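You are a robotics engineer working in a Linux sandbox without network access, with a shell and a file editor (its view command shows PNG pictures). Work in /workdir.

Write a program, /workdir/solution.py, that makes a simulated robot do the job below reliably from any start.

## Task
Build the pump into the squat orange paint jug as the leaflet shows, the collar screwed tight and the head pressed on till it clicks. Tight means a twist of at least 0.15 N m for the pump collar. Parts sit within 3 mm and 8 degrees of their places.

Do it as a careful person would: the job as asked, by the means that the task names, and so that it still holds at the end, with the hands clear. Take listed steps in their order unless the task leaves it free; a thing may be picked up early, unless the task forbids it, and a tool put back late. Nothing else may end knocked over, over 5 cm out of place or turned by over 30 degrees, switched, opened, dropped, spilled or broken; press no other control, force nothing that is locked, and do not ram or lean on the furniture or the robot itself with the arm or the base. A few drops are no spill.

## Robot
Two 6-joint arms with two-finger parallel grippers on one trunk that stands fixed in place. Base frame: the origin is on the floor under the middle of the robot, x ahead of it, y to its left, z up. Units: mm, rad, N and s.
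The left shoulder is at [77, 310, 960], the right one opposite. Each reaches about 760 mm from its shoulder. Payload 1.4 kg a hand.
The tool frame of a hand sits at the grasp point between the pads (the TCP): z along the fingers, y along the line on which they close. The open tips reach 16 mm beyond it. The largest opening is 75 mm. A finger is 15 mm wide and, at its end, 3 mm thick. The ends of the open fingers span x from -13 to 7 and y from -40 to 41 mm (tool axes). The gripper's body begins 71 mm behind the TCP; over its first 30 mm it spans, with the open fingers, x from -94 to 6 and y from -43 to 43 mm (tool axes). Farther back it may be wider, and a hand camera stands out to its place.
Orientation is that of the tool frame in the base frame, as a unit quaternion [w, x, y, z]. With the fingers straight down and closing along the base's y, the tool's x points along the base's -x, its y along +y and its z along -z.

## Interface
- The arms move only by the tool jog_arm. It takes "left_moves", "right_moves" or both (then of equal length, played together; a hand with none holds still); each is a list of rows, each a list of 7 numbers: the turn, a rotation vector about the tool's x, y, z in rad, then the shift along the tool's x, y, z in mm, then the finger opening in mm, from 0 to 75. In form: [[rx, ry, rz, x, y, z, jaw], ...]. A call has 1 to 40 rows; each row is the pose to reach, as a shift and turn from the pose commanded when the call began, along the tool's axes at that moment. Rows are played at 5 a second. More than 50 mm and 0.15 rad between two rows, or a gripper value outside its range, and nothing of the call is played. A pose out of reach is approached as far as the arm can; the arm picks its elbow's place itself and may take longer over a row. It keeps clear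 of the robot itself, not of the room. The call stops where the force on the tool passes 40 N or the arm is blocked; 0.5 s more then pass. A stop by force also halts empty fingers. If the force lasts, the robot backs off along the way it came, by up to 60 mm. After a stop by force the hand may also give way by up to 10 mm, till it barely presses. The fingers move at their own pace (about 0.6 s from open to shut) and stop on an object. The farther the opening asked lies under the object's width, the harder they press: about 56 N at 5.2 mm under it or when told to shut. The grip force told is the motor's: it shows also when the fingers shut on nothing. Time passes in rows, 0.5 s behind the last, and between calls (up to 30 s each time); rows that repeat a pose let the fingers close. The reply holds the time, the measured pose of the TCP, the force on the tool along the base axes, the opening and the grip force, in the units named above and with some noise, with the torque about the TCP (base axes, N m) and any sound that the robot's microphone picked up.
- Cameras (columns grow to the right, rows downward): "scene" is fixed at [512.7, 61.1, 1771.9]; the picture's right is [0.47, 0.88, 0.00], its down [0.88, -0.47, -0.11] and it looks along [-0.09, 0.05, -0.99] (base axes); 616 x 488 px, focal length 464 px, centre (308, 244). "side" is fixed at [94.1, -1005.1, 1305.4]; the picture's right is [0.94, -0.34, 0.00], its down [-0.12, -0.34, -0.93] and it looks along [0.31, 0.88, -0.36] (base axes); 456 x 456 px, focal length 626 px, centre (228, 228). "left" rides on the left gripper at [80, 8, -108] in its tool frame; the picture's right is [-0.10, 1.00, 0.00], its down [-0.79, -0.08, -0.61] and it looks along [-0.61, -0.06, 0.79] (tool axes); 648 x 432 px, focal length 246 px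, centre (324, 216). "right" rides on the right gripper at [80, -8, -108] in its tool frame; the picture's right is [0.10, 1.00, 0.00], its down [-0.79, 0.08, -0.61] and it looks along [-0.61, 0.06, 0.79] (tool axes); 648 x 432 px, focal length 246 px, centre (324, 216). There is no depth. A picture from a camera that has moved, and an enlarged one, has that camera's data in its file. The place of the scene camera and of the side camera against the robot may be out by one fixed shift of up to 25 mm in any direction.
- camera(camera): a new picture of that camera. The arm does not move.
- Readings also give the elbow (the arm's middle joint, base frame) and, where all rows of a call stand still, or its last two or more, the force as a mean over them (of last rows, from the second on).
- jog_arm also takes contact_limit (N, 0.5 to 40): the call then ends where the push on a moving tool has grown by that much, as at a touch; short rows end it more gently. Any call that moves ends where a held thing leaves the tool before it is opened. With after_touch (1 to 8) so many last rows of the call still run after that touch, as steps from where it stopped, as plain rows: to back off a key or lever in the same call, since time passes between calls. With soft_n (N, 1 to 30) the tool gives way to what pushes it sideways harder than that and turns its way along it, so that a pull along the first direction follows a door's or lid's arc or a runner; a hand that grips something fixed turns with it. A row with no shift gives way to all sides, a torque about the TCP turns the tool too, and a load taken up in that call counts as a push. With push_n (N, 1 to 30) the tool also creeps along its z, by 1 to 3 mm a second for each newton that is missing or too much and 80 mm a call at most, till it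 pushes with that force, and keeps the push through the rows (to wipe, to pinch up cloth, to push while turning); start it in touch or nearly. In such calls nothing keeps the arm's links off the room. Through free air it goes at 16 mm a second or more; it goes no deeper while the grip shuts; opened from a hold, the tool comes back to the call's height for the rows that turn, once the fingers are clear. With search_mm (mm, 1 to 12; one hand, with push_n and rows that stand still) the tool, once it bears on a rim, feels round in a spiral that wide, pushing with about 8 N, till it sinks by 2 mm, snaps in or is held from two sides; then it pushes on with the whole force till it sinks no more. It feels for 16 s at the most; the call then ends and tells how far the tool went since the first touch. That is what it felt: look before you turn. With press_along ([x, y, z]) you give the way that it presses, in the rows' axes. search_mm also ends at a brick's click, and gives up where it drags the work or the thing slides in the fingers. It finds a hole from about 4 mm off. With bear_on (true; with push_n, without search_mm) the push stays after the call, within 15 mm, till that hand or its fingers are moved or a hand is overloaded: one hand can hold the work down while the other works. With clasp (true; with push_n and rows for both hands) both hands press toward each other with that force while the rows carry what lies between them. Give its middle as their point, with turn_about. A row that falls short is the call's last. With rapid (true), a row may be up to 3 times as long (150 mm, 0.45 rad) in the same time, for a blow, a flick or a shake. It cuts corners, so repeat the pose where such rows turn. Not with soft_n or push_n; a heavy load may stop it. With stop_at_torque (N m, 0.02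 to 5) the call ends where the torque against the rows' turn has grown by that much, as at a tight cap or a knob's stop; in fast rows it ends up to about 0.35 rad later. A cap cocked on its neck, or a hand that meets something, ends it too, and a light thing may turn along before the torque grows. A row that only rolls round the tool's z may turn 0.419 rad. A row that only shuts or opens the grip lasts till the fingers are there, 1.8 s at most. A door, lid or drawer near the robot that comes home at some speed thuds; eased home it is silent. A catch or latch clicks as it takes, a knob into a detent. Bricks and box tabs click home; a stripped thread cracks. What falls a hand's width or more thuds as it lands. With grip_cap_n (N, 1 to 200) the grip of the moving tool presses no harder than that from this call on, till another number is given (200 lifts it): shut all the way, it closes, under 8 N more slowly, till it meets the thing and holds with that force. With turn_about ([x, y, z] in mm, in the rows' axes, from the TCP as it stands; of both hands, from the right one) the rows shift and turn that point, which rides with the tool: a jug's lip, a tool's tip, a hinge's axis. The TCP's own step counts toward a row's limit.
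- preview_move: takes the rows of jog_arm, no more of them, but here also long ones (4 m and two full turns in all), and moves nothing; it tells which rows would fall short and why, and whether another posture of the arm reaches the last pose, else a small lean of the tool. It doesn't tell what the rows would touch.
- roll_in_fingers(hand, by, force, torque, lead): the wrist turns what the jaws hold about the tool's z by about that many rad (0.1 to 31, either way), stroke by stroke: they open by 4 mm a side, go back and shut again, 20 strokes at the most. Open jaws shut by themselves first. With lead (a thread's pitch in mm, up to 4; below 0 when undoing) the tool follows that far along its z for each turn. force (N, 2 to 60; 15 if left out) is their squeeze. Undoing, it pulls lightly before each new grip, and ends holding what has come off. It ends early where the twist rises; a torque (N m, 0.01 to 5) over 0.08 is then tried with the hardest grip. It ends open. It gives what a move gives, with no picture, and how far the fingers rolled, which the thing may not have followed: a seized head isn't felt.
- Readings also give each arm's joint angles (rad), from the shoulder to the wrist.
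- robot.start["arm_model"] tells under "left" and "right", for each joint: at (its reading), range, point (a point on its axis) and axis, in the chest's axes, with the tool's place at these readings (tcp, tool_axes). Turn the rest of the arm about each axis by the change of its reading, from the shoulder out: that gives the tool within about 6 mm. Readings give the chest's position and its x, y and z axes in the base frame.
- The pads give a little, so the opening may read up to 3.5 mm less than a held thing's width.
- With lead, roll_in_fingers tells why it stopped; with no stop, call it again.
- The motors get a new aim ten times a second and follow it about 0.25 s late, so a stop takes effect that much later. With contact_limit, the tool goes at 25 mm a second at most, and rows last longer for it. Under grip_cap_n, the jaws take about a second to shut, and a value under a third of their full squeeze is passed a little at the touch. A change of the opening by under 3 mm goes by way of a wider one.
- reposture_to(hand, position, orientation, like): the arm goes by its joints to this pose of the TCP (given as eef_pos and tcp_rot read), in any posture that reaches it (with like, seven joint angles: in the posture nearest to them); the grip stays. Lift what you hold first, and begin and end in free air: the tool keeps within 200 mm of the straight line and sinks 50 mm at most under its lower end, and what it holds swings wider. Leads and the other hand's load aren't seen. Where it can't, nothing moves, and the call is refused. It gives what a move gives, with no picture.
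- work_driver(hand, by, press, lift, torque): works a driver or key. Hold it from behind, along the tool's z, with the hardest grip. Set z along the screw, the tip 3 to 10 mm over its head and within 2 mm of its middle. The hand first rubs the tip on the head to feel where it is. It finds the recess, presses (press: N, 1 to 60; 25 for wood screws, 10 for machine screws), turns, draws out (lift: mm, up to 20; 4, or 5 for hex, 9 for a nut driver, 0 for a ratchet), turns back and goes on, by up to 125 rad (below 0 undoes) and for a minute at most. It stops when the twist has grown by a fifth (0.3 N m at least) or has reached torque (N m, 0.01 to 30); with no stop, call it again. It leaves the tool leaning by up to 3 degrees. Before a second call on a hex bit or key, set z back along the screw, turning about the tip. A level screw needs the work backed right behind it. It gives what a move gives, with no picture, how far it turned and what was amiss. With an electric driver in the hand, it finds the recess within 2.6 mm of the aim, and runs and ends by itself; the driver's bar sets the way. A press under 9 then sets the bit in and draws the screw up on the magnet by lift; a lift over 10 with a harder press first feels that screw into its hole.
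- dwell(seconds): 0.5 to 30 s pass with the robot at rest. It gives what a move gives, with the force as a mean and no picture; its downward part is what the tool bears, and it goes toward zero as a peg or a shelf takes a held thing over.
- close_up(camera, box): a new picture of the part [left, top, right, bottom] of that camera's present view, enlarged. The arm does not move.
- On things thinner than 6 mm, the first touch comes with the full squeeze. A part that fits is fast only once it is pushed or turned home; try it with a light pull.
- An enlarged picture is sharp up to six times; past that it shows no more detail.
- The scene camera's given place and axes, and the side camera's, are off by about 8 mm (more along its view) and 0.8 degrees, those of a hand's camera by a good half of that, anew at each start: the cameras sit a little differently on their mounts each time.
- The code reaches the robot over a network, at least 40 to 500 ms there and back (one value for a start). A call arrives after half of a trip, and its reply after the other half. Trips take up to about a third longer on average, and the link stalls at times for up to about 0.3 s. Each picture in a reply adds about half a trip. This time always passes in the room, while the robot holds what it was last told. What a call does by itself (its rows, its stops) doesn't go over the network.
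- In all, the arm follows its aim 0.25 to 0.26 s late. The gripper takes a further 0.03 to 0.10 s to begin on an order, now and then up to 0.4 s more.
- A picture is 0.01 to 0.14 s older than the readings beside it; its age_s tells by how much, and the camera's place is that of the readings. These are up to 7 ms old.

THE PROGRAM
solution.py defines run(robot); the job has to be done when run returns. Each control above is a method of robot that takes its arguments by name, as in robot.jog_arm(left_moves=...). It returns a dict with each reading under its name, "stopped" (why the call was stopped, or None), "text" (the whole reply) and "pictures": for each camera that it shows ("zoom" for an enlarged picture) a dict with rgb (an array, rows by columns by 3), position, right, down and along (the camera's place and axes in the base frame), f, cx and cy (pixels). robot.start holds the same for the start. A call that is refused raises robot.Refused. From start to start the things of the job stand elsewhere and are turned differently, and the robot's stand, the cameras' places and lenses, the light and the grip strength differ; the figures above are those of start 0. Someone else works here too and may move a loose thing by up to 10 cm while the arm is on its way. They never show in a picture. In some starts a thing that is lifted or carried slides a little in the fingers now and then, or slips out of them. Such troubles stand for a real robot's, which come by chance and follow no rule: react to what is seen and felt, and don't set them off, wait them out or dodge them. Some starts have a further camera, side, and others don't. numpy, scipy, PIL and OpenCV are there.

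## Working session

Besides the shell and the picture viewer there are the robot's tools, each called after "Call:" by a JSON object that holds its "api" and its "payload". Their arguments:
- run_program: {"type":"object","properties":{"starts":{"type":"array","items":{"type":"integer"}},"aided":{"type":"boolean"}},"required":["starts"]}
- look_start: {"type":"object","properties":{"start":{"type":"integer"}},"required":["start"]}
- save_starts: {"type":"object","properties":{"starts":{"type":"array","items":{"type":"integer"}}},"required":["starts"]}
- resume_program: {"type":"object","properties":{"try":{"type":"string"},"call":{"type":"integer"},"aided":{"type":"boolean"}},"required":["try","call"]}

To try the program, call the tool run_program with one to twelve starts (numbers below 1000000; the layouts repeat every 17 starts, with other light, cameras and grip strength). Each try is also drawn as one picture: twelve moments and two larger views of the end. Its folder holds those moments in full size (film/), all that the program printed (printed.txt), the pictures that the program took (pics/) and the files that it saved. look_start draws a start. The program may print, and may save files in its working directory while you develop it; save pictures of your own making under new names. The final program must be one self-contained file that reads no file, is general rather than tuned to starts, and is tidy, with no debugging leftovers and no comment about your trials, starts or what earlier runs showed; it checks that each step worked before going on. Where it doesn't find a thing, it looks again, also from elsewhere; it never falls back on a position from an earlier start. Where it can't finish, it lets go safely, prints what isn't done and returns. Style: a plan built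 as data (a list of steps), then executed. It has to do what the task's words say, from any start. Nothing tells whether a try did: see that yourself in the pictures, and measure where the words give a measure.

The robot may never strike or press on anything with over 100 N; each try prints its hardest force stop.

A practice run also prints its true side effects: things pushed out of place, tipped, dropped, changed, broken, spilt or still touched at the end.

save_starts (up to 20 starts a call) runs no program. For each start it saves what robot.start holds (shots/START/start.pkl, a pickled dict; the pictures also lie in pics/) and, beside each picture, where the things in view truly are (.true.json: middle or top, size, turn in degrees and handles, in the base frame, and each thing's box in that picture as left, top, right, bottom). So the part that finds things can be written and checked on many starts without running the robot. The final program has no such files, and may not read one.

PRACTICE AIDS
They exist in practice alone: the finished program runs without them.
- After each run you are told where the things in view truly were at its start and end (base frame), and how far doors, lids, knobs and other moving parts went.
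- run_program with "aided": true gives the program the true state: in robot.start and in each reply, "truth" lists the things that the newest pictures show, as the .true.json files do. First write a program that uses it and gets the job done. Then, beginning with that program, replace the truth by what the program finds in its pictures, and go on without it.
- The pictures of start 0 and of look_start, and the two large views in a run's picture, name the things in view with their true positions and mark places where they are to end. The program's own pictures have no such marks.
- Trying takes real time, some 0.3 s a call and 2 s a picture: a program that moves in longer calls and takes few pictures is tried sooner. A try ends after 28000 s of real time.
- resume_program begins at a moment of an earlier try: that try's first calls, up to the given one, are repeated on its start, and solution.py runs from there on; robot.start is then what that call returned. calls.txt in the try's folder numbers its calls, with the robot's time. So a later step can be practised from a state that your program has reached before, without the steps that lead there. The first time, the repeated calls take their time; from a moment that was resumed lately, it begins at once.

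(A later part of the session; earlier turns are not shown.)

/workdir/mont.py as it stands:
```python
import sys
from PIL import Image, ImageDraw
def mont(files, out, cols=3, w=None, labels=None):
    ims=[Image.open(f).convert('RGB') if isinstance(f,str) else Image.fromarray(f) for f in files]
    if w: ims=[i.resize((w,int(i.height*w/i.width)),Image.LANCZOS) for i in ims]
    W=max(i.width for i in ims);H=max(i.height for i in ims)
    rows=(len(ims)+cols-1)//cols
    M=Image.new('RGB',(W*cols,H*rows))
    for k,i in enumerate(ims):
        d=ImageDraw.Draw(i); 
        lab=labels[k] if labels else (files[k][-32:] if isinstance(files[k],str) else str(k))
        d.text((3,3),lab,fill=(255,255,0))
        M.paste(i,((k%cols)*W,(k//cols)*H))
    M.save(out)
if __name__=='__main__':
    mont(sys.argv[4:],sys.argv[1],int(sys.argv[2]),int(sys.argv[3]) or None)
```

View /workdir/v/a.png

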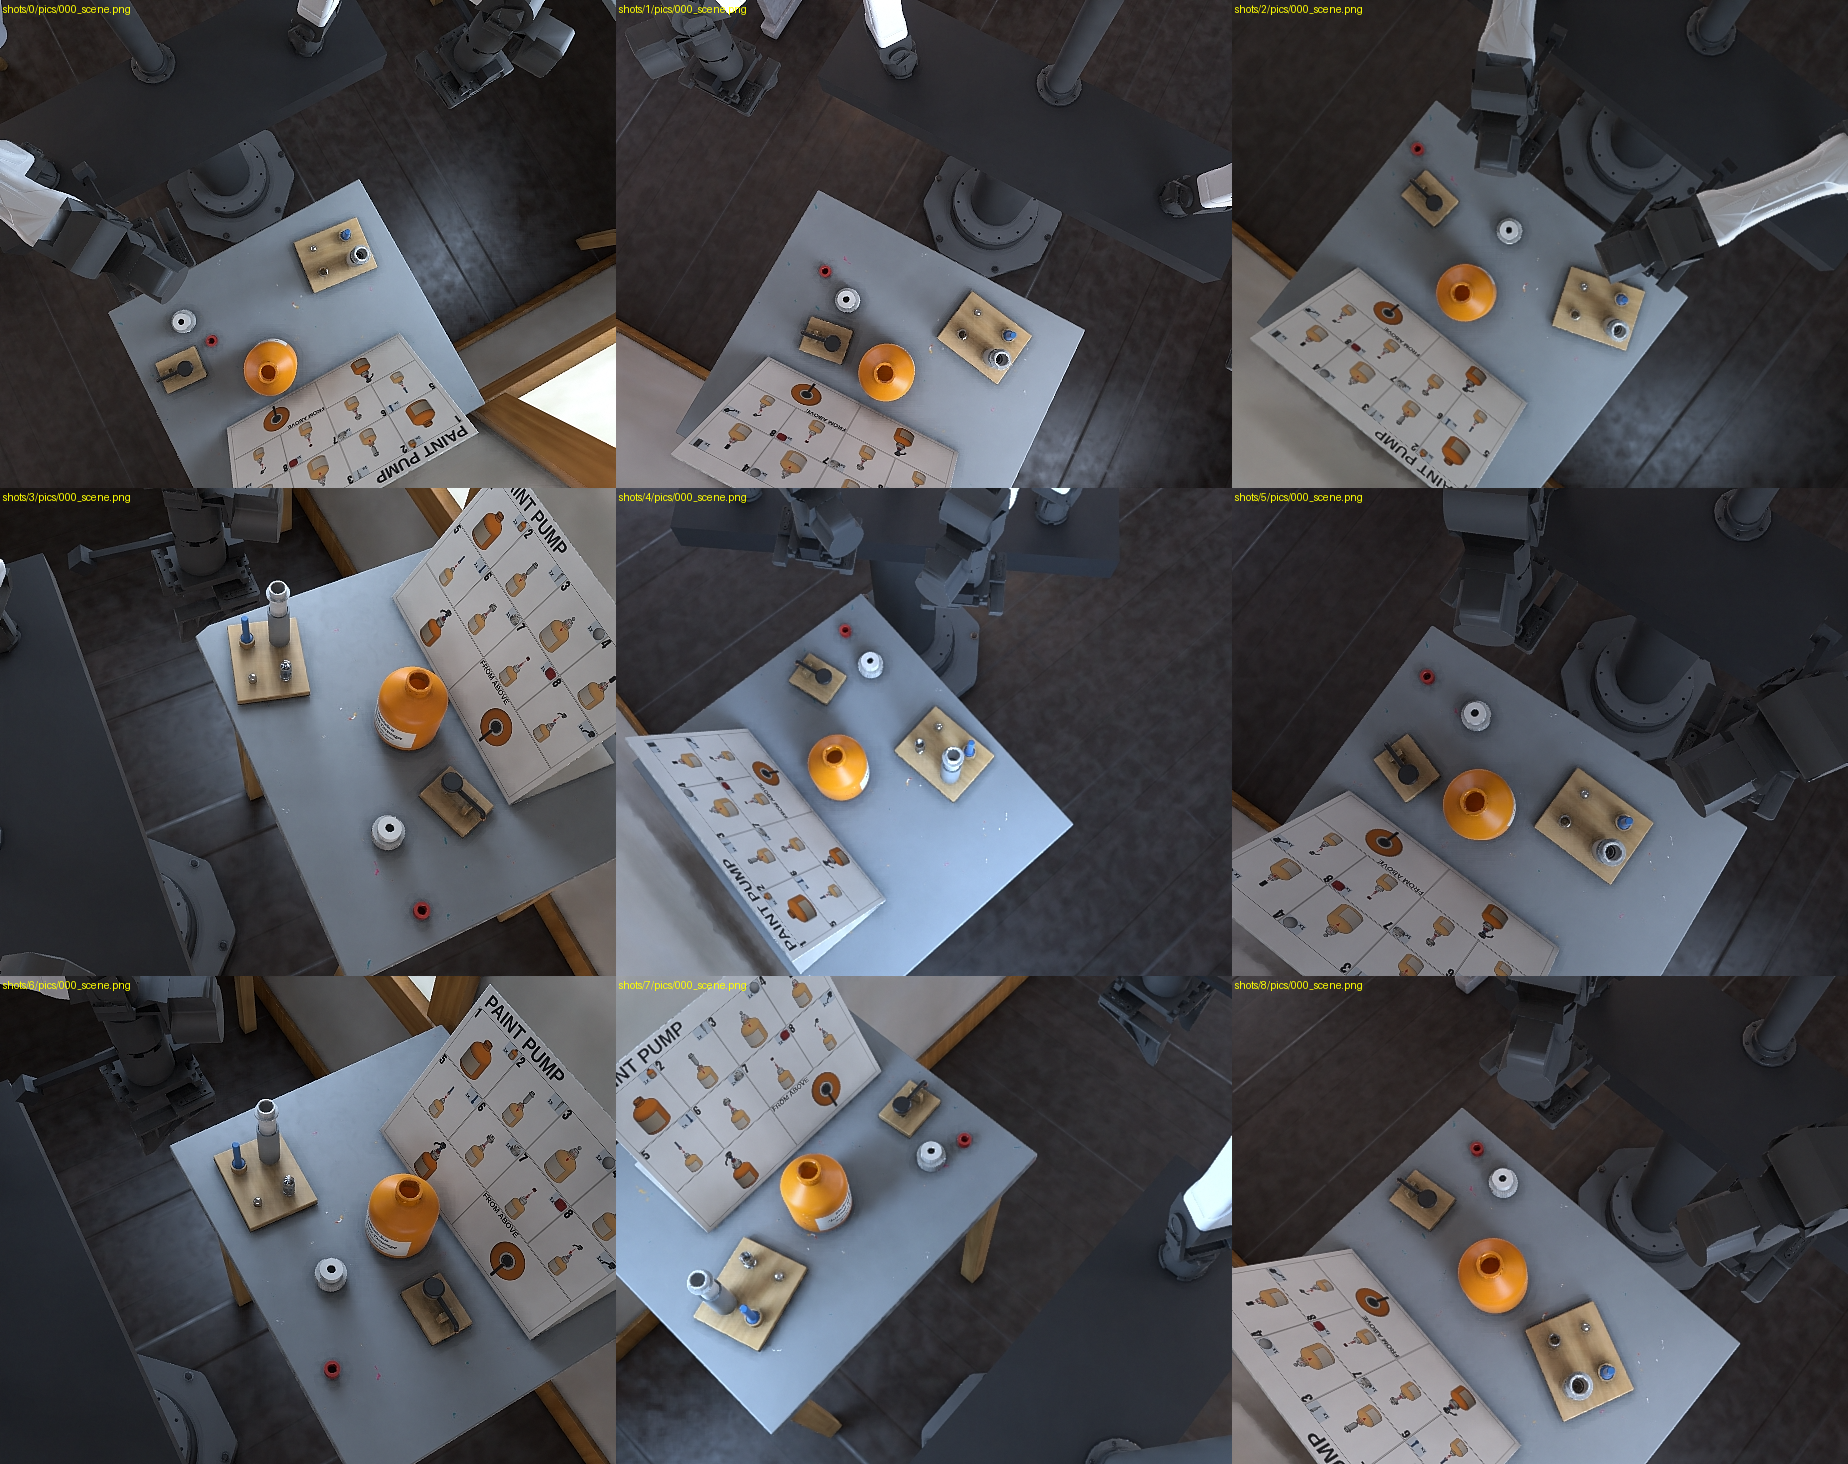

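View /workdir/v/b.png

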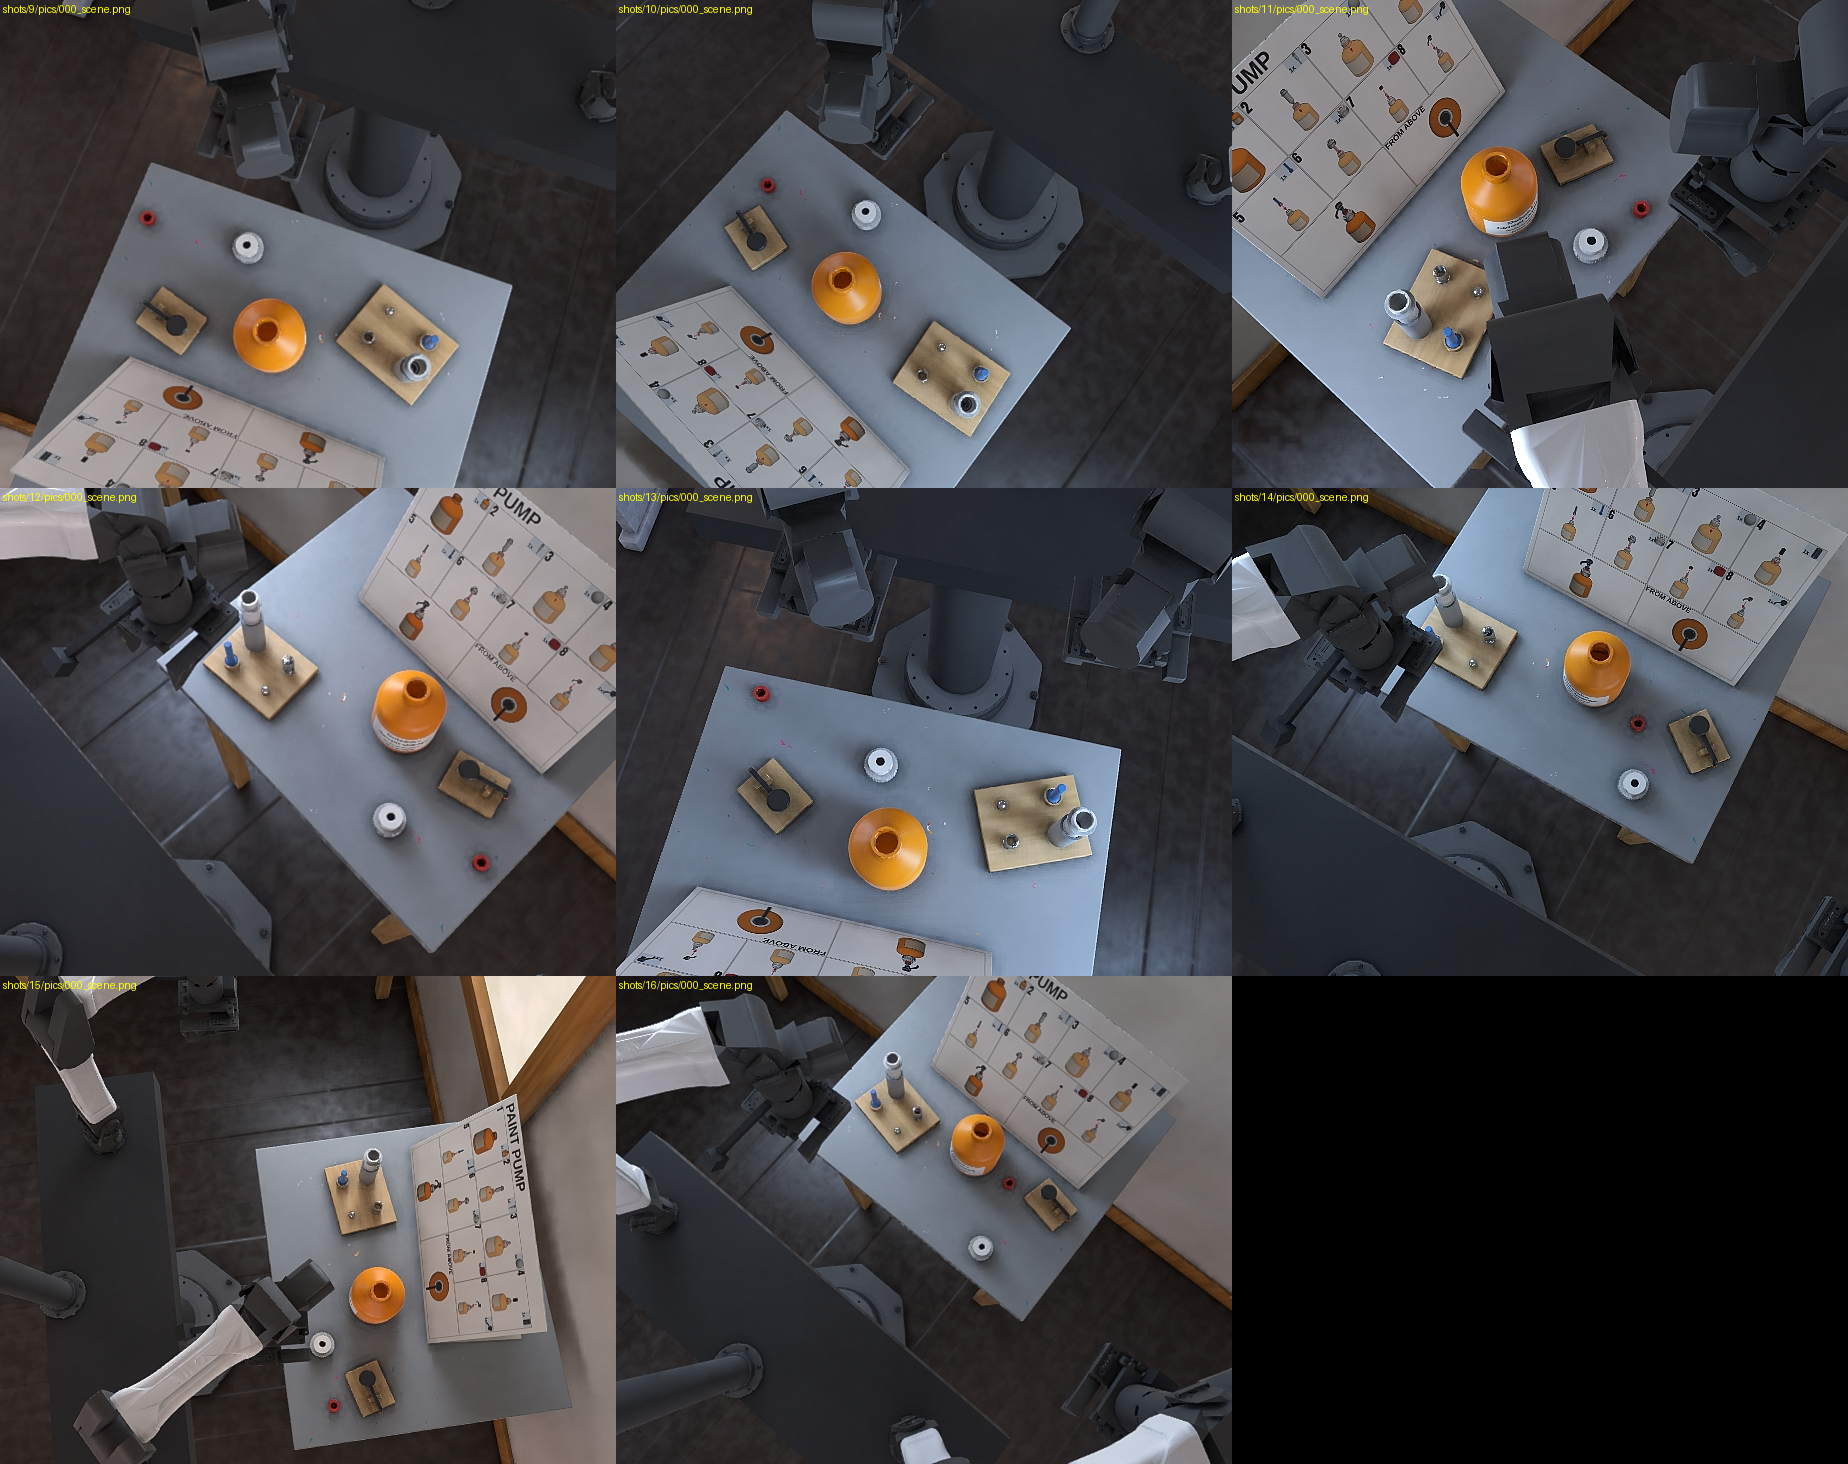

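```bash
cd /workdir; python3 mont.py v/a.png 5 380 shots/{0,1,2,3,4,5,6,7,8,9,10,11,12,13,14,15,16}/pics/000_side.png
python3 - <<'EOF'
import pickle,json,numpy as np
for s in range(17):
    d=pickle.load(open(f'shots/{s}/start.pkl','rb'))
    p=d['pictures']['side']
    print(s,p['position'],p['along'],p['f'],p['rgb'].shape)
EOF
cat > solution.py <<'EOF'
import numpy as np
from PIL import Image
def run(robot):
    def z(cam, box, name):
        r = robot.close_up(camera=cam, box=box)
        p = r['pictures']['zoom']
        Image.fromarray(p['rgb']).save(name+'.png')
    k=0
    for y in (0,75,150,225):
        for x in (0,95,190):
            z('scene',[x,y,x+103,y+81],'L%02d'%k); k+=1
EOF
```

```text
0 [   94.1 -1005.1  1305.4] [ 0.3147  0.8796 -0.3568] 626.4 (456, 456, 3)
1 [ -189.7 -1508.   1308. ] [ 0.4321  0.8653 -0.2542] 626.4 (456, 456, 3)
2 [ 243.2 -757.7 1179.8] [ 0.2691  0.8832 -0.384 ] 500.0 (456, 456, 3)
3 [  31.6  556.5 1261.9] [ 0.5958 -0.6751 -0.435 ] 608.0 (456, 456, 3)
4 [ 426.2  804.2 1165.2] [ 0.0353 -0.9589 -0.2816] 504.9 (456, 456, 3)
5 [ 103.1  570.6 1058.3] [ 0.48   -0.8609 -0.1684] 571.3 (456, 456, 3)
6 [ 127.   588.8 1180.4] [ 0.4147 -0.8396 -0.3509] 555.2 (456, 456, 3)
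7 [ 176.7 -865.8 1113.2] [ 0.3295  0.9128 -0.2413] 626.4 (456, 456, 3)
8 [ -39.6  849.7 1333.1] [ 0.414  -0.824  -0.3868] 626.4 (456, 456, 3)
9 [ -345.8 -1262.2  1411.5] [ 0.4852  0.8082 -0.3337] 626.4 (456, 456, 3)
10 [ 186.1 -692.6 1151.2] [ 0.3039  0.8864 -0.3491] 513.6 (456, 456, 3)
11 [  48.2  584.9 1127.7] [ 0.5759 -0.7807 -0.2427] 626.4 (456, 456, 3)
12 [ 222.1  649.9 1103.3] [ 0.2753 -0.9279 -0.2515] 508.9 (456, 456, 3)
13 [ 340.9 -768.9 1098.7] [ 0.1626  0.9465 -0.2788] 502.6 (456, 456, 3)
14 [ 219.7  634.1 1135.6] [ 0.2706 -0.9137 -0.3033] 512.2 (456, 456, 3)
15 [    8.2 -1004.9  1183.6] [ 0.3849  0.8861 -0.2581] 626.4 (456, 456, 3)
16 [ 258.7  624.7 1064.2] [ 0.2376 -0.9507 -0.1994] 490.0 (456, 456, 3)
```

View /workdir/v/a.png

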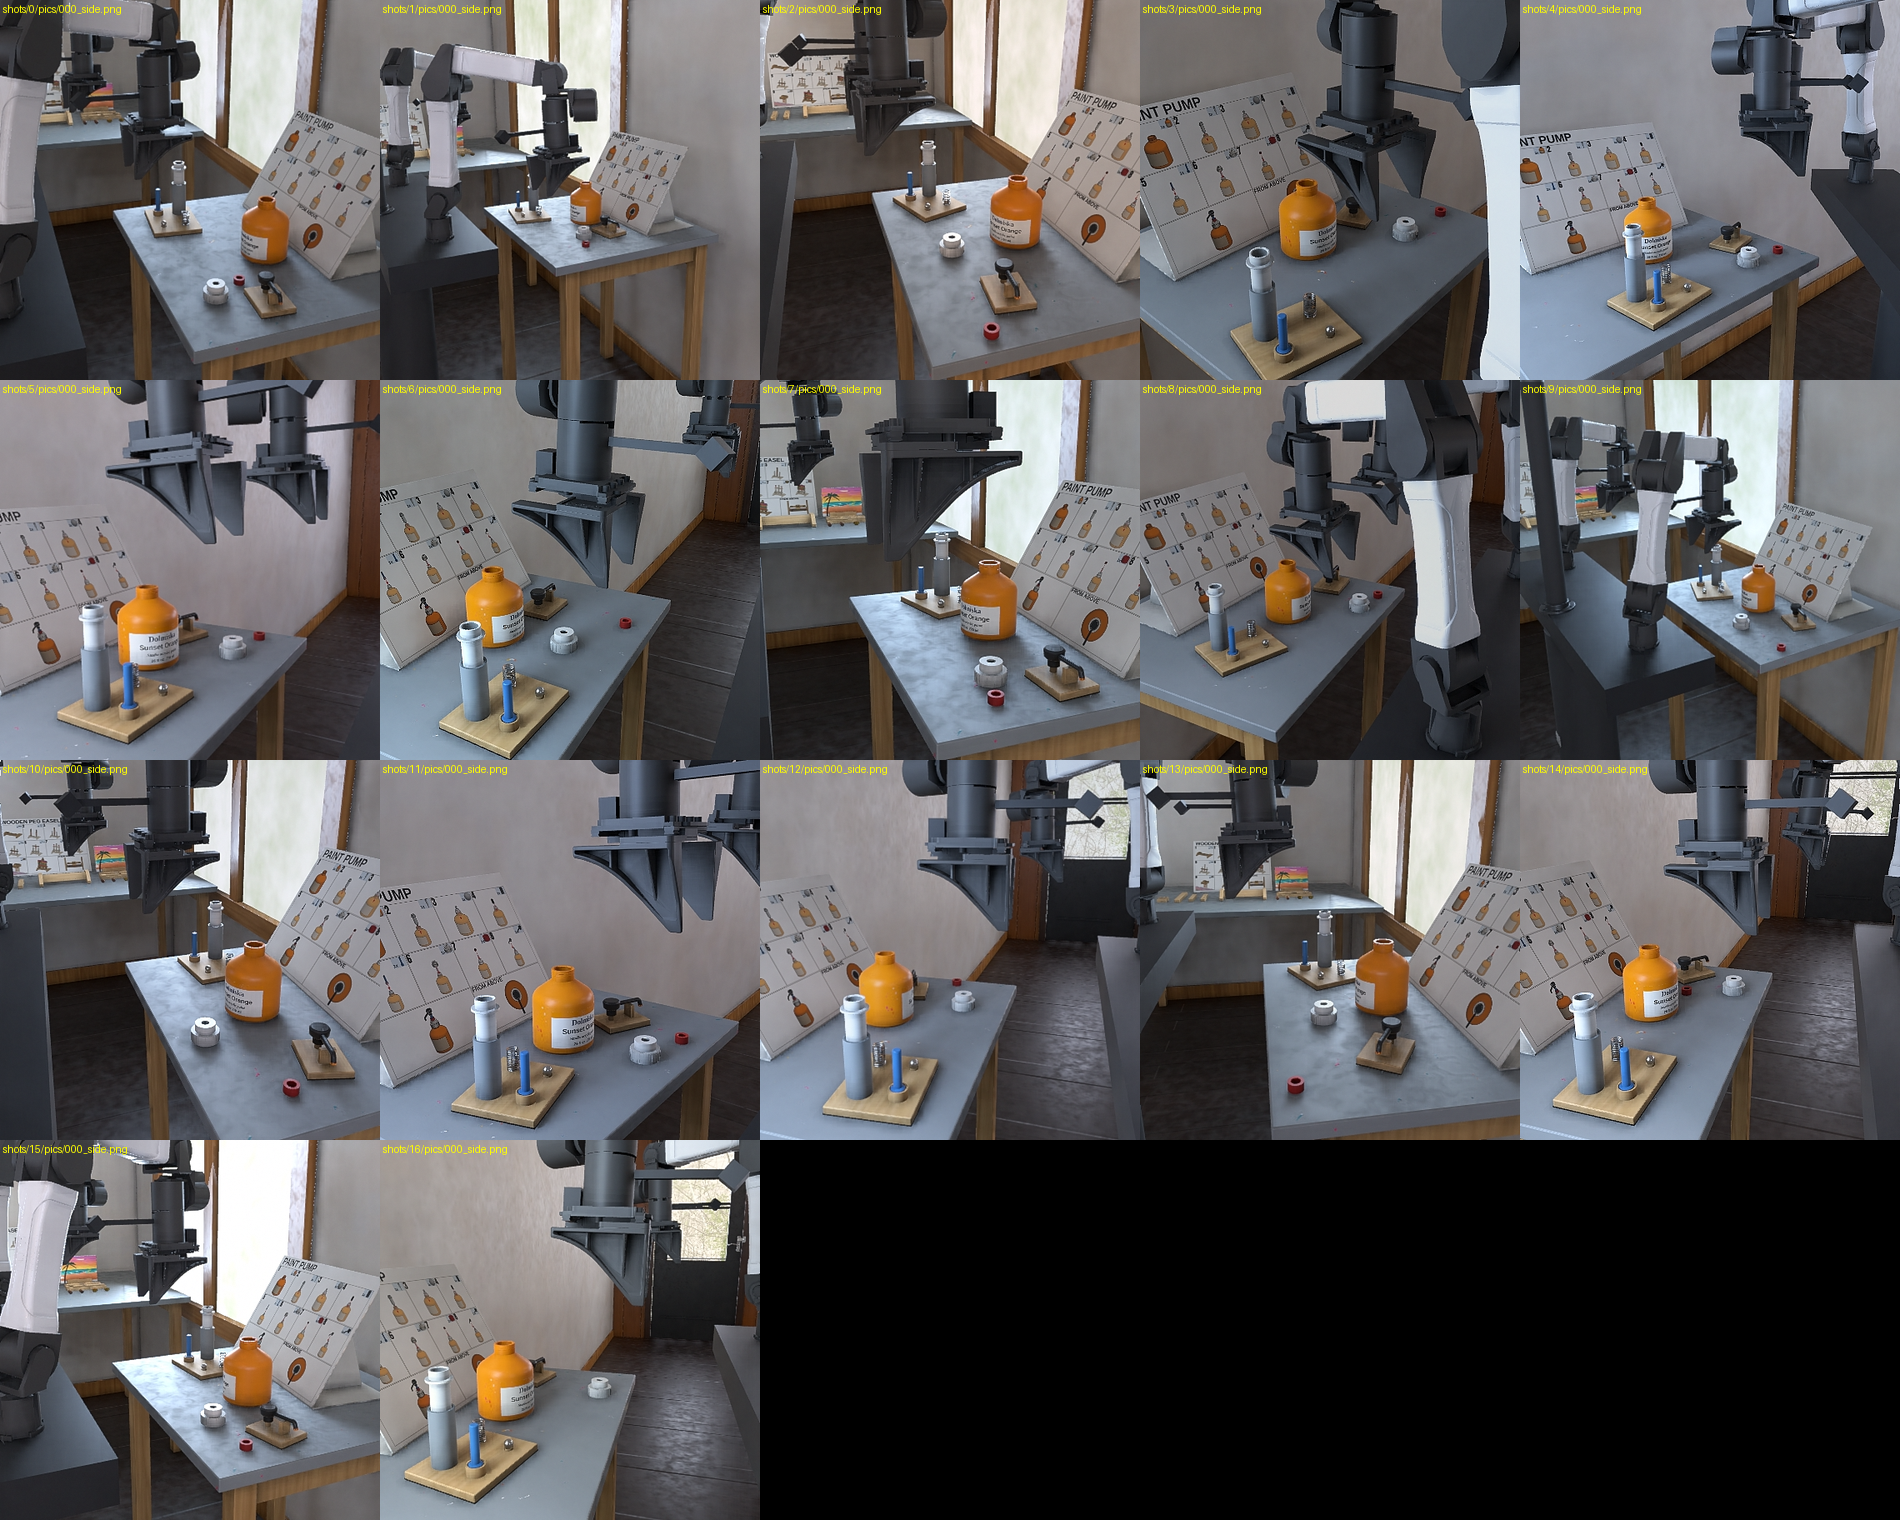

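Call:
{"api": "run_program", "payload": {"starts": [11], "aided": true}}

```text
start 11: the program ran to its end; ended at 11 s after 12 calls; force stops 0; side effects: none; picture: runs/003_start11/film.png
truly, at the start (base frame, mm): squat paint jug middle [555.0, -72.0, 807.0], turned -98.0 degrees; pump barrel middle [520.0, 140.0, 820.0], turned -73.0 degrees; valve ball middle [489.0, 53.0, 761.0], turned -163.0 degrees; pump spring middle [541.0, 68.0, 769.0], turned -163.0 degrees; pump piston middle [467.0, 124.0, 787.0], turned -163.0 degrees; dose ring middle [393.0, -197.0, 746.0], turned -145.0 degrees; pump collar middle [414.0, -104.0, 756.0], turned -53.0 degrees; pump head middle [519.0, -212.0, 776.0], turned -25.0 degrees; drying board middle [506.0, 99.0, 787.0], turned -73.0 degrees; peg block middle [522.0, -206.0, 758.0], turned -115.0 degrees
truly, at the end (base frame, mm): squat paint jug middle [555.0, -72.0, 807.0], turned -98.0 degrees; pump barrel middle [520.0, 140.0, 820.0], turned -73.0 degrees; valve ball middle [489.0, 53.0, 761.0], turned -163.0 degrees; pump spring middle [541.0, 68.0, 769.0], turned -163.0 degrees; pump piston middle [467.0, 124.0, 787.0], turned -163.0 degrees; dose ring middle [393.0, -197.0, 746.0], turned -145.0 degrees; pump collar middle [414.0, -104.0, 756.0], turned -53.0 degrees; pump head middle [519.0, -212.0, 776.0], turned -25.0 degrees; drying board middle [506.0, 99.0, 787.0], turned -73.0 degrees; peg block middle [522.0, -206.0, 758.0], turned -115.0 degrees
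```

```bash
cd /workdir; python3 mont.py v/a.png 3 0 runs/003_start11/L*.png
```

```text
(no output)
```

View /workdir/v/a.png

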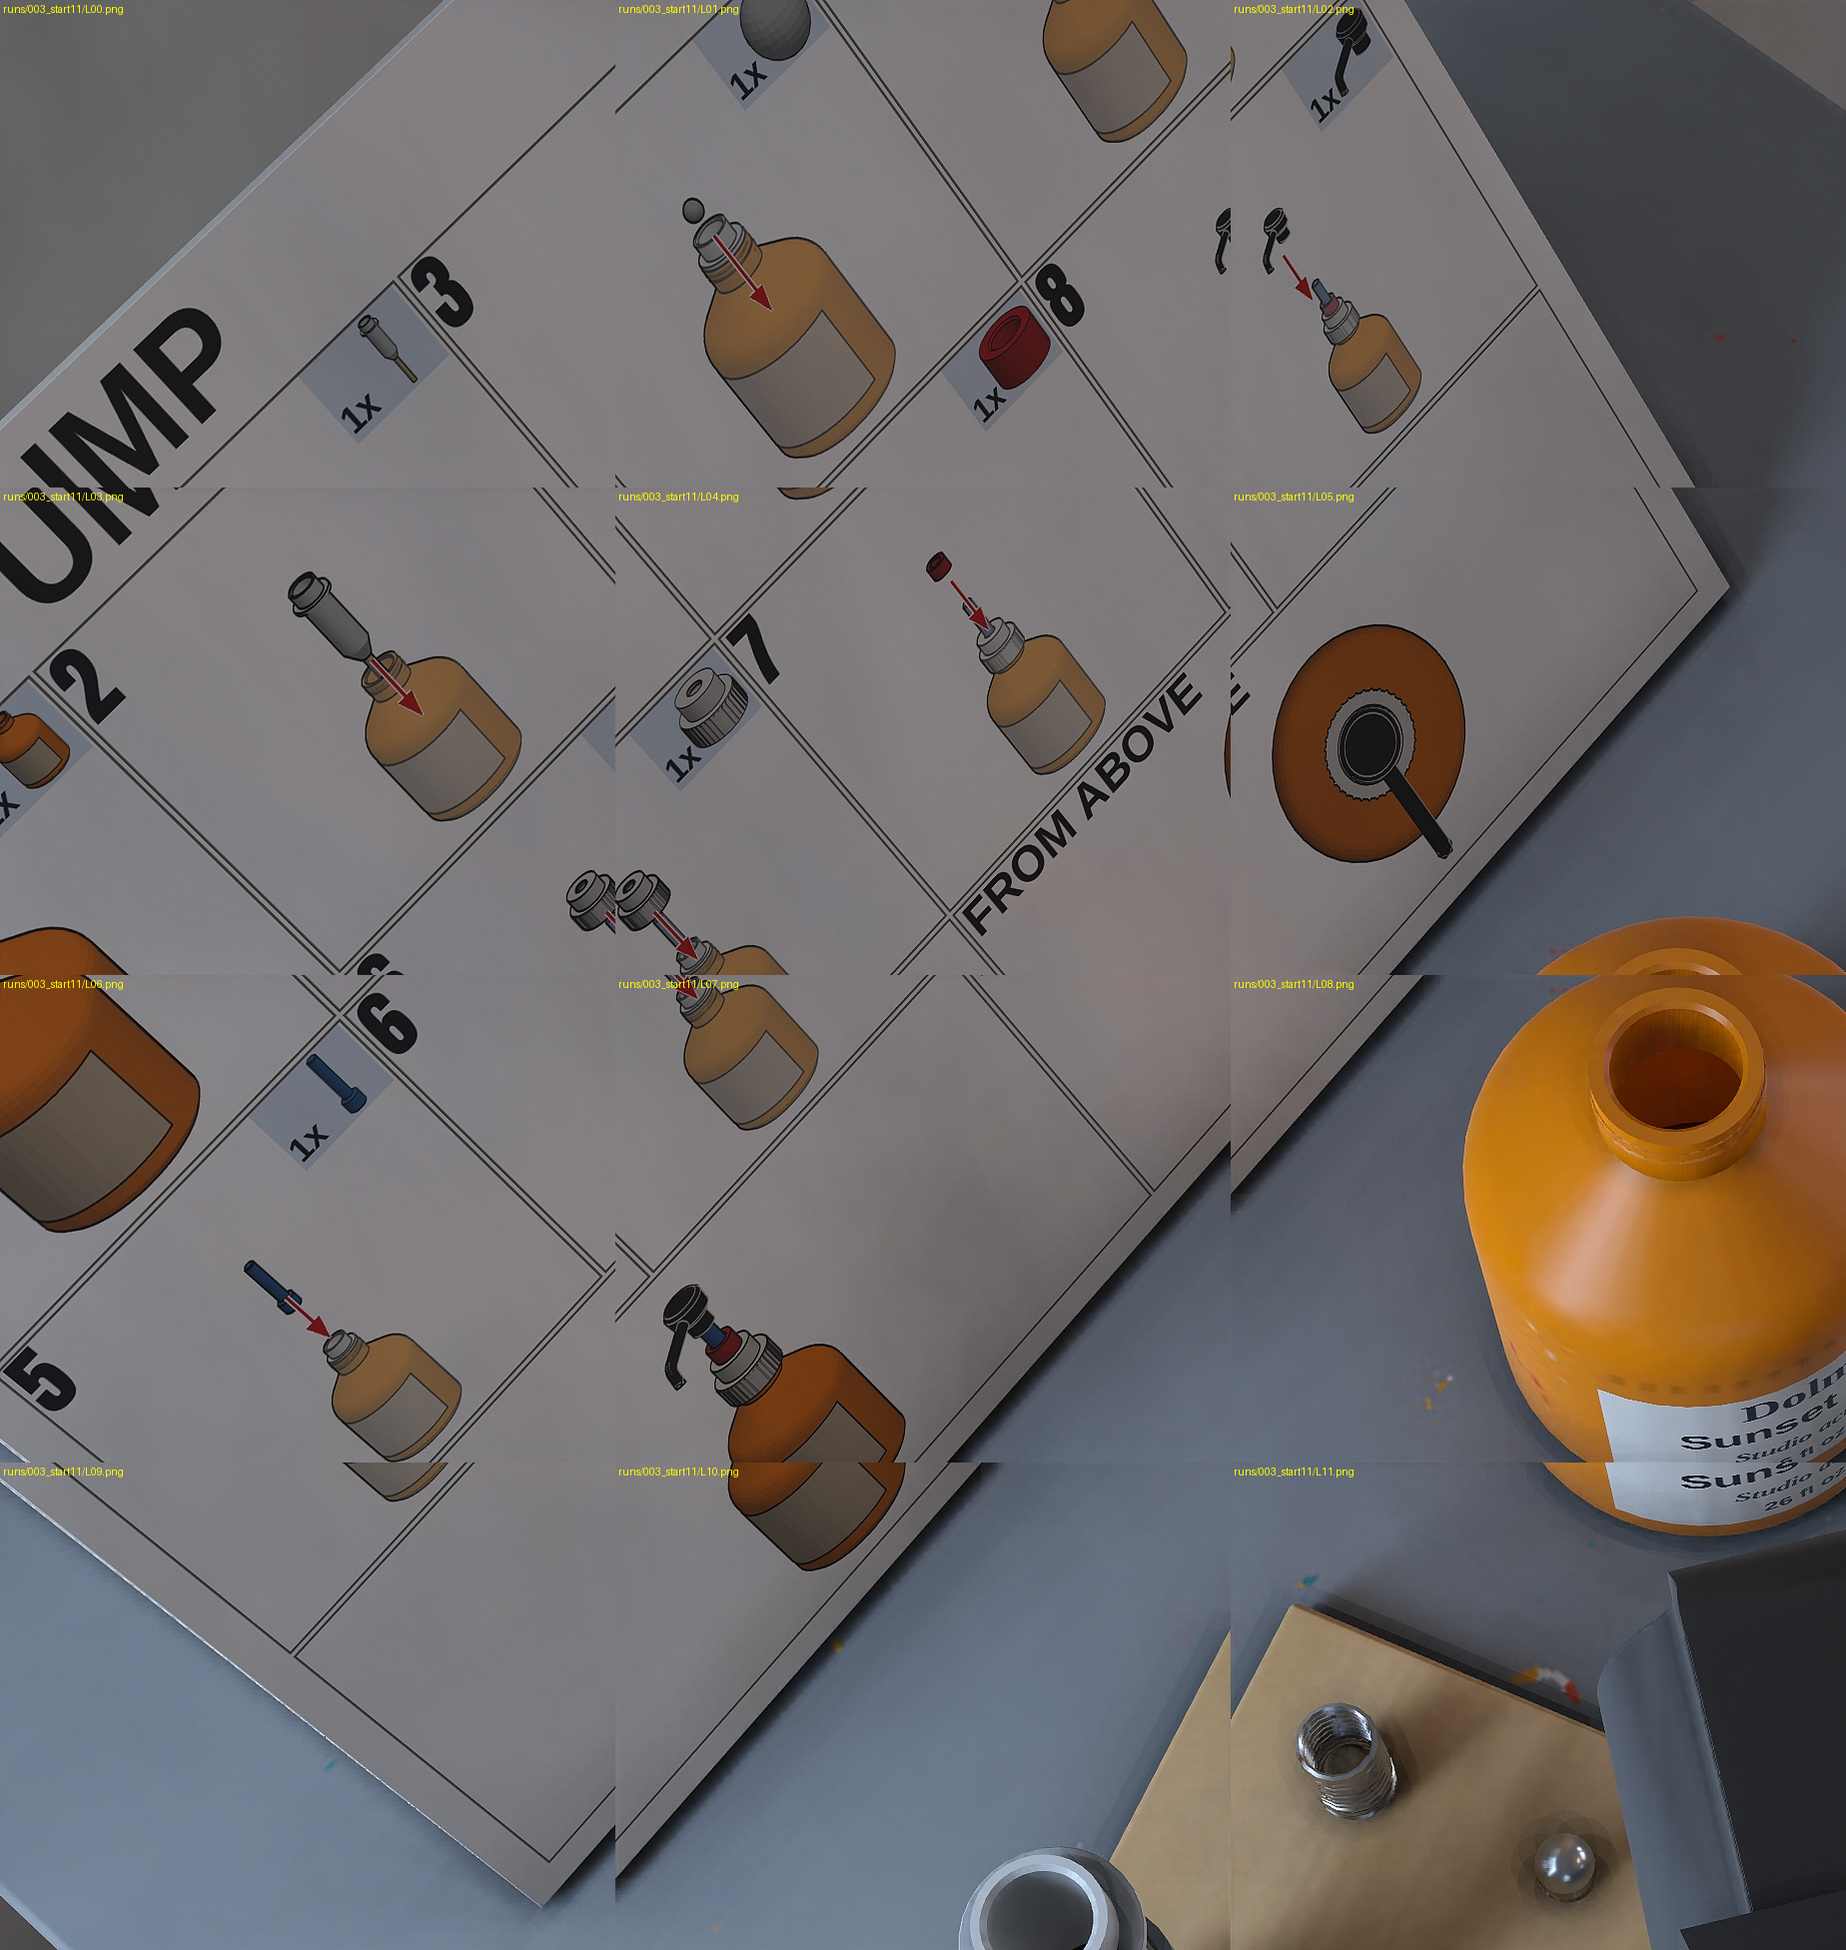

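View /workdir/runs/003_start11/film.png

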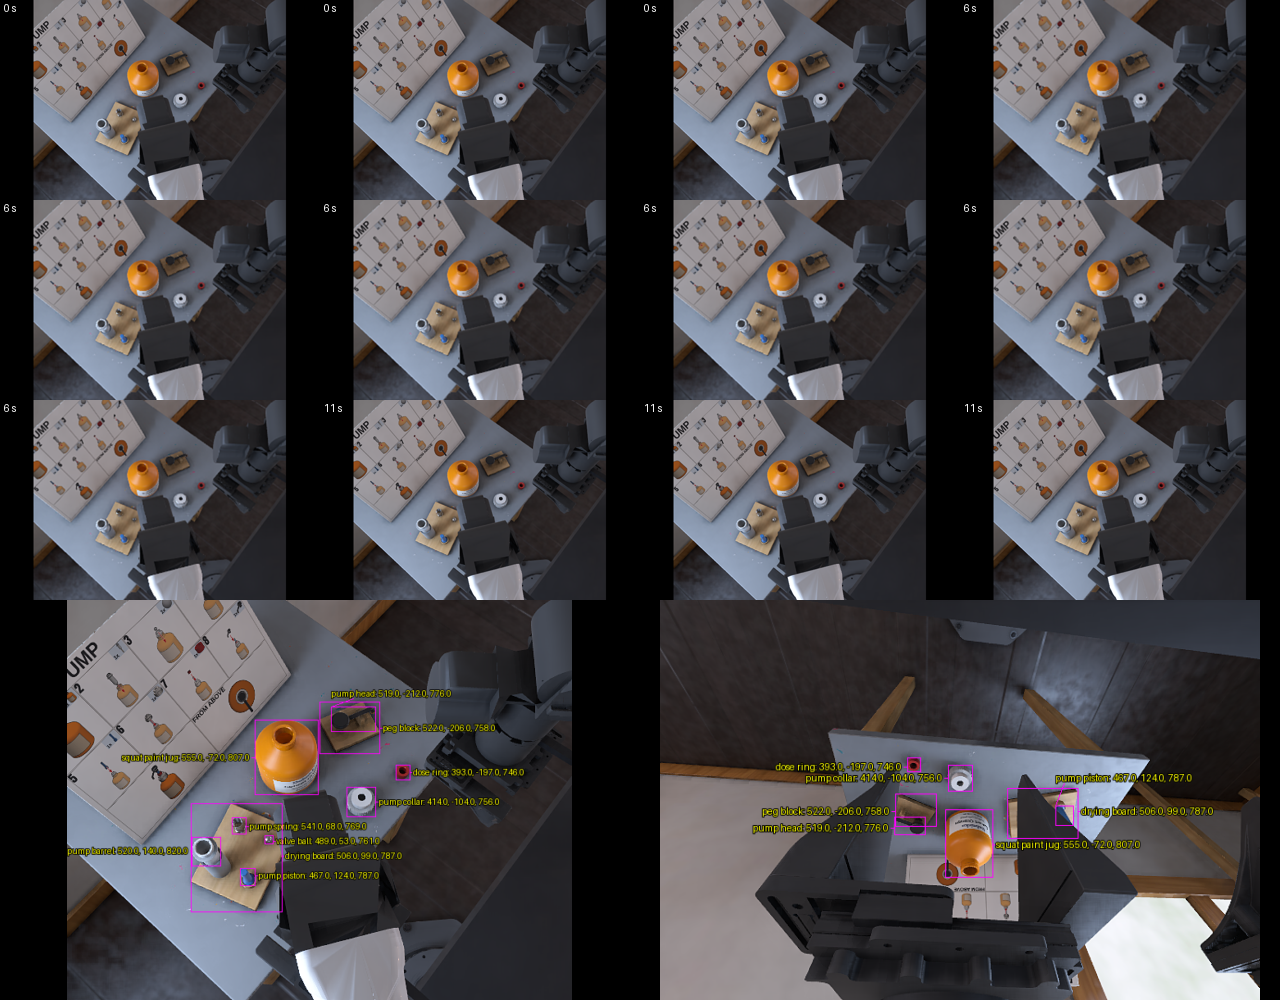

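```bash
cd /workdir; cat > solution.py <<'EOF'
import numpy as np, pickle, time, os
from PIL import Image
from scipy.spatial.transform import Rotation as Rot
def qm(q): return Rot.from_quat([q[1],q[2],q[3],q[0]]).as_matrix()
DOWN=np.diag([-1.,1,-1])
def run(robot):
    print(os.getcwd(), os.path.exists('/workdir/mont.py'), os.cpu_count())
    last=[robot.start]; log=[]
    T={t['name']:t for t in robot.start['truth']}
    cmd={h:[np.array(robot.start[h+'_eef_pos']),qm(robot.start[h+'_tcp_rot'])] for h in('left','right')}
    def show(h,r,tag):
        p=np.array(r[h+'_eef_pos']);R=qm(r[h+'_tcp_rot'])
        print(tag,'t',r['t'],'p',p,'err',np.round(p-cmd[h][0],1),'rot',np.round(np.degrees(Rot.from_matrix(R@cmd[h][1].T).as_rotvec()),2),'F',r[h+'_contact_force'],r[h+'_torque'],r['stopped'],list(r.get('pictures',{})))
    def go(h,p,R=DOWN,jaw=75,step=30,hold=0,tag='',**kw):
        p0,R0=cmd[h]
        d=R0.T@(np.array(p)-p0); rv=Rot.from_matrix(R0.T@R).as_rotvec()
        n=int(max(1,np.ceil(np.linalg.norm(d)/step),np.ceil(np.linalg.norm(rv)/0.12)))
        rows=[[*(rv*k/n),*(d*k/n),jaw] for k in range(1,n+1)]
        rows+=[rows[-1]]*hold
        t0=time.time()
        r=robot.jog_arm(**{h+'_moves':[[float(x) for x in w] for w in rows]},**kw)
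        cmd[h]=[np.array(p,float),R]
        show(h,r,tag+' %.1fs'%(time.time()-t0)); last[0]=r
        return r
    def pic(cam,name,box=None):
        t0=time.time()
        r=robot.camera(camera=cam) if box is None else robot.close_up(camera=cam,box=box)
        p=r['pictures'][cam if box is None else 'zoom']
        Image.fromarray(p['rgb']).save(name+'.png'); log.append((name,p,{k:v for k,v in last[0].items() if k!='pictures'}))
        print(name,'%.1fs'%(time.time()-t0),[k for k in r])
    r=go('left',[430,150,1000],tag='a'); print(r['text'])
    pic('left','l1')
    b=np.array(T['pump barrel']['centre'])
    go('left',[b[0],b[1],960],tag='b'); pic('left','l2')
    go('left',[b[0],b[1],920],tag='c'); pic('left','l3'); pic('left','l3z',[216,144,432,288])
    go('left',[b[0],b[1],920],jaw=40,hold=3,tag='c'); pic('left','l4')
    go('left',[b[0],b[1],920],jaw=0,hold=3,tag='c'); pic('left','l5'); pic('left','l5z',[216,144,432,288])
    p=np.array([b[0],b[1],940.])
    go('left',p,tag='up')
    for ax in range(3):
        for s in [1]*6+[-1]*8+[1]*2:
            p=p.copy();p[ax]+=s
            go('left',p,tag='ax%d %+d'%(ax,s))
    r=robot.dwell(seconds=2); show('left',r,'dwell')
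    go('left',[350,300,1020],tag='away')
    j=np.array(T['squat paint jug']['centre'])
    go('right',[j[0]-60,j[1],1020],tag='r'); pic('right','r1')
    go('right',[j[0],j[1],930],tag='r'); pic('right','r2'); pic('scene','s2'); pic('side','d2')
    pickle.dump(log,open('log.pkl','wb'))
EOF
```

```text
(no output)
```

Call:
{"api": "run_program", "payload": {"starts": [0], "aided": true}}

```text
start 0: the program ran to its end; ended at 84 s after 69 calls; force stops 0; side effects: none; picture: runs/004_start0/film.png
truly, at the start (base frame, mm): squat paint jug middle [612.0, -81.0, 807.0], turned -88.0 degrees; pump barrel middle [500.0, 181.0, 820.0], turned -96.0 degrees; valve ball middle [437.0, 112.0, 761.0], turned 174.0 degrees; pump spring middle [492.0, 106.0, 769.0], turned 174.0 degrees; pump piston middle [445.0, 187.0, 787.0], turned 174.0 degrees; dose ring middle [508.0, -175.0, 746.0], turned -169.0 degrees; pump collar middle [442.0, -209.0, 756.0], turned -73.0 degrees; pump head middle [530.0, -267.0, 776.0], turned -4.0 degrees; peg block middle [531.0, -261.0, 758.0], turned -94.0 degrees; drying board middle [471.0, 149.0, 787.0], turned -96.0 degrees
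truly, at the end (base frame, mm): squat paint jug middle [612.0, -81.0, 807.0], turned -88.0 degrees; pump barrel middle [500.0, 181.0, 820.0], turned -96.0 degrees; valve ball middle [437.0, 112.0, 761.0], turned 174.0 degrees; pump spring middle [492.0, 106.0, 769.0], turned 174.0 degrees; pump piston middle [445.0, 187.0, 787.0], turned 174.0 degrees; dose ring middle [508.0, -175.0, 746.0], turned -169.0 degrees; pump collar middle [442.0, -209.0, 756.0], turned -73.0 degrees; pump head middle [530.0, -267.0, 776.0], turned -4.0 degrees; peg block middle [531.0, -261.0, 758.0], turned -94.0 degrees; drying board middle [471.0, 149.0, 787.0], turned -96.0 degrees; pump leaflet middle [782.0, -20.0, 873.0], turned -90.0 degrees
  36.7   1. ] rot [-0.11 -0.34  0.  ] F [0.0, 0.3, -0.7] [-0.01, -0.02, 0.0] None []
ax2 +1 0.7s t 59.7 p [458.9 217.9 946.8] err [-41.1  36.9   1.8] rot [-0.11 -0.46  0.  ] F [-1.4, 0.9, -0.7] [0.0, -0.02, -0.01] None []
ax2 +1 0.8s t 60.9 p [458.2 217.8 947.5] err [-41.8  36.8   1.5] rot [-0.11 -0.34  0.  ] F [-3.5, 1.4, -1.8] [-0.01, -0.03, 0.01] None []
ax2 -1 0.9s t 62.1 p [458.5 217.9 948. ] err [-41.5  36.9   3. ] rot [-0.11 -0.34  0.  ] F [-1.4, 1.0, -1.6] [0.01, -0.03, -0.03] None []
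ax2 -1 0.8s t 63.2 p [458.7 217.9 948. ] err [-41.3  36.9   4. ] rot [-0.11 -0.46  0.  ] F [-0.8, -0.3, 0.9] [-0.01, -0.01, 0.03] None []
ax2 -1 1.4s t 64.4 p [459.  217.8 946. ] err [-41.   36.8   3. ] rot [-0.11 -0.34  0.  ] F [0.1, -0.3, -0.4] [-0.01, 0.01, 0.01] None []
ax2 -1 0.8s t 65.5 p [459.2 217.4 945.7] err [-40.8  36.4   3.7] rot [-0.11 -0.46  0.  ] F [1.6, 0.7, 1.0] [0.03, 0.03, -0.05] None []
ax2 -1 0.9s t 66.6 p [459.4 217.4 944.5] err [-40.6  36.4   3.5] rot [-0.11 -0.46  0.  ] F [5.2, -0.1, 1.5] [0.02, 0.02, -0.02] None []
ax2 -1 0.8s t 67.8 p [459.3 217.7 943.1] err [-40.7  36.7   3.1] rot [-0.11 -0.34  0.  ] F [2.5, -0.3, 0.9] [0.0, 0.01, -0.02] None []
ax2 -1 0.9s t 68.9 p [459.  218.1 941.3] err [-41.   37.1   2.3] rot [-0.11 -0.23  0.11] F [-0.3, 0.7, -1.4] [-0.02, 0.05, 0.0] None []
ax2 -1 1.2s t 70.0 p [459.4 217.5 941.3] err [-40.6  36.5   3.3] rot [-0.11 -0.46  0.  ] F [2.4, -0.3, 1.1] [0.02, 0.05, -0.03] None []
ax2 +1 0.7s t 71.1 p [459.3 217.7 941.4] err [-40.7  36.7   2.4] rot [-0.11 -0.46  0.11] F [1.6, 0.1, 0.0] [-0.03, 0.01, 0.0] None []
ax2 +1 0.8s t 72.2 p [459.1 217.3 941.6] err [-40.9  36.3   1.6] rot [-0.11 -0.46  0.  ] F [0.4, -0.5, 0.1] [-0.01, 0.01, -0.01] None []
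dwell t 75.1 p [459.1 217.6 941.6] err [-40.9  36.6   1.6] rot [-0.11 -0.46  0.  ] F [0.9, -0.3, 1.0] [0.01, -0.04, -0.04] None []
away 2.1s t 77.6 p [ 310.   336.7 1021.8] err [-40.   36.7   1.8] rot [ 0.23 -0.57  0.11] F [3.4, -0.1, 1.5] [0.02, 0.01, 0.04] None []
r 1.0s t 79.1 p [ 361.9 -121.3 1006.6] err [-190.1  -40.3  -13.4] rot [ 0.   -0.8   0.11] F [-3.8, -1.0, -2.4] [0.0, -0.05, -0.04] None []
r1 1.6s ['stopped', 'text', 'taken', 'truth', 'pictures']
r 1.6s t 81.6 p [ 420.4 -122.8  918.3] err [-191.6  -41.8  -11.7] rot [-0.46 -0.11  0.11] F [-3.2, -1.5, -0.8] [-0.03, 0.01, -0.05] None []
r2 1.9s ['stopped', 'text', 'taken', 'truth', 'pictures']
s2 1.8s ['stopped', 'text', 'taken', 'truth', 'pictures']
d2 1.7s ['stopped', 'text', 'taken', 'truth', 'pictures']
```

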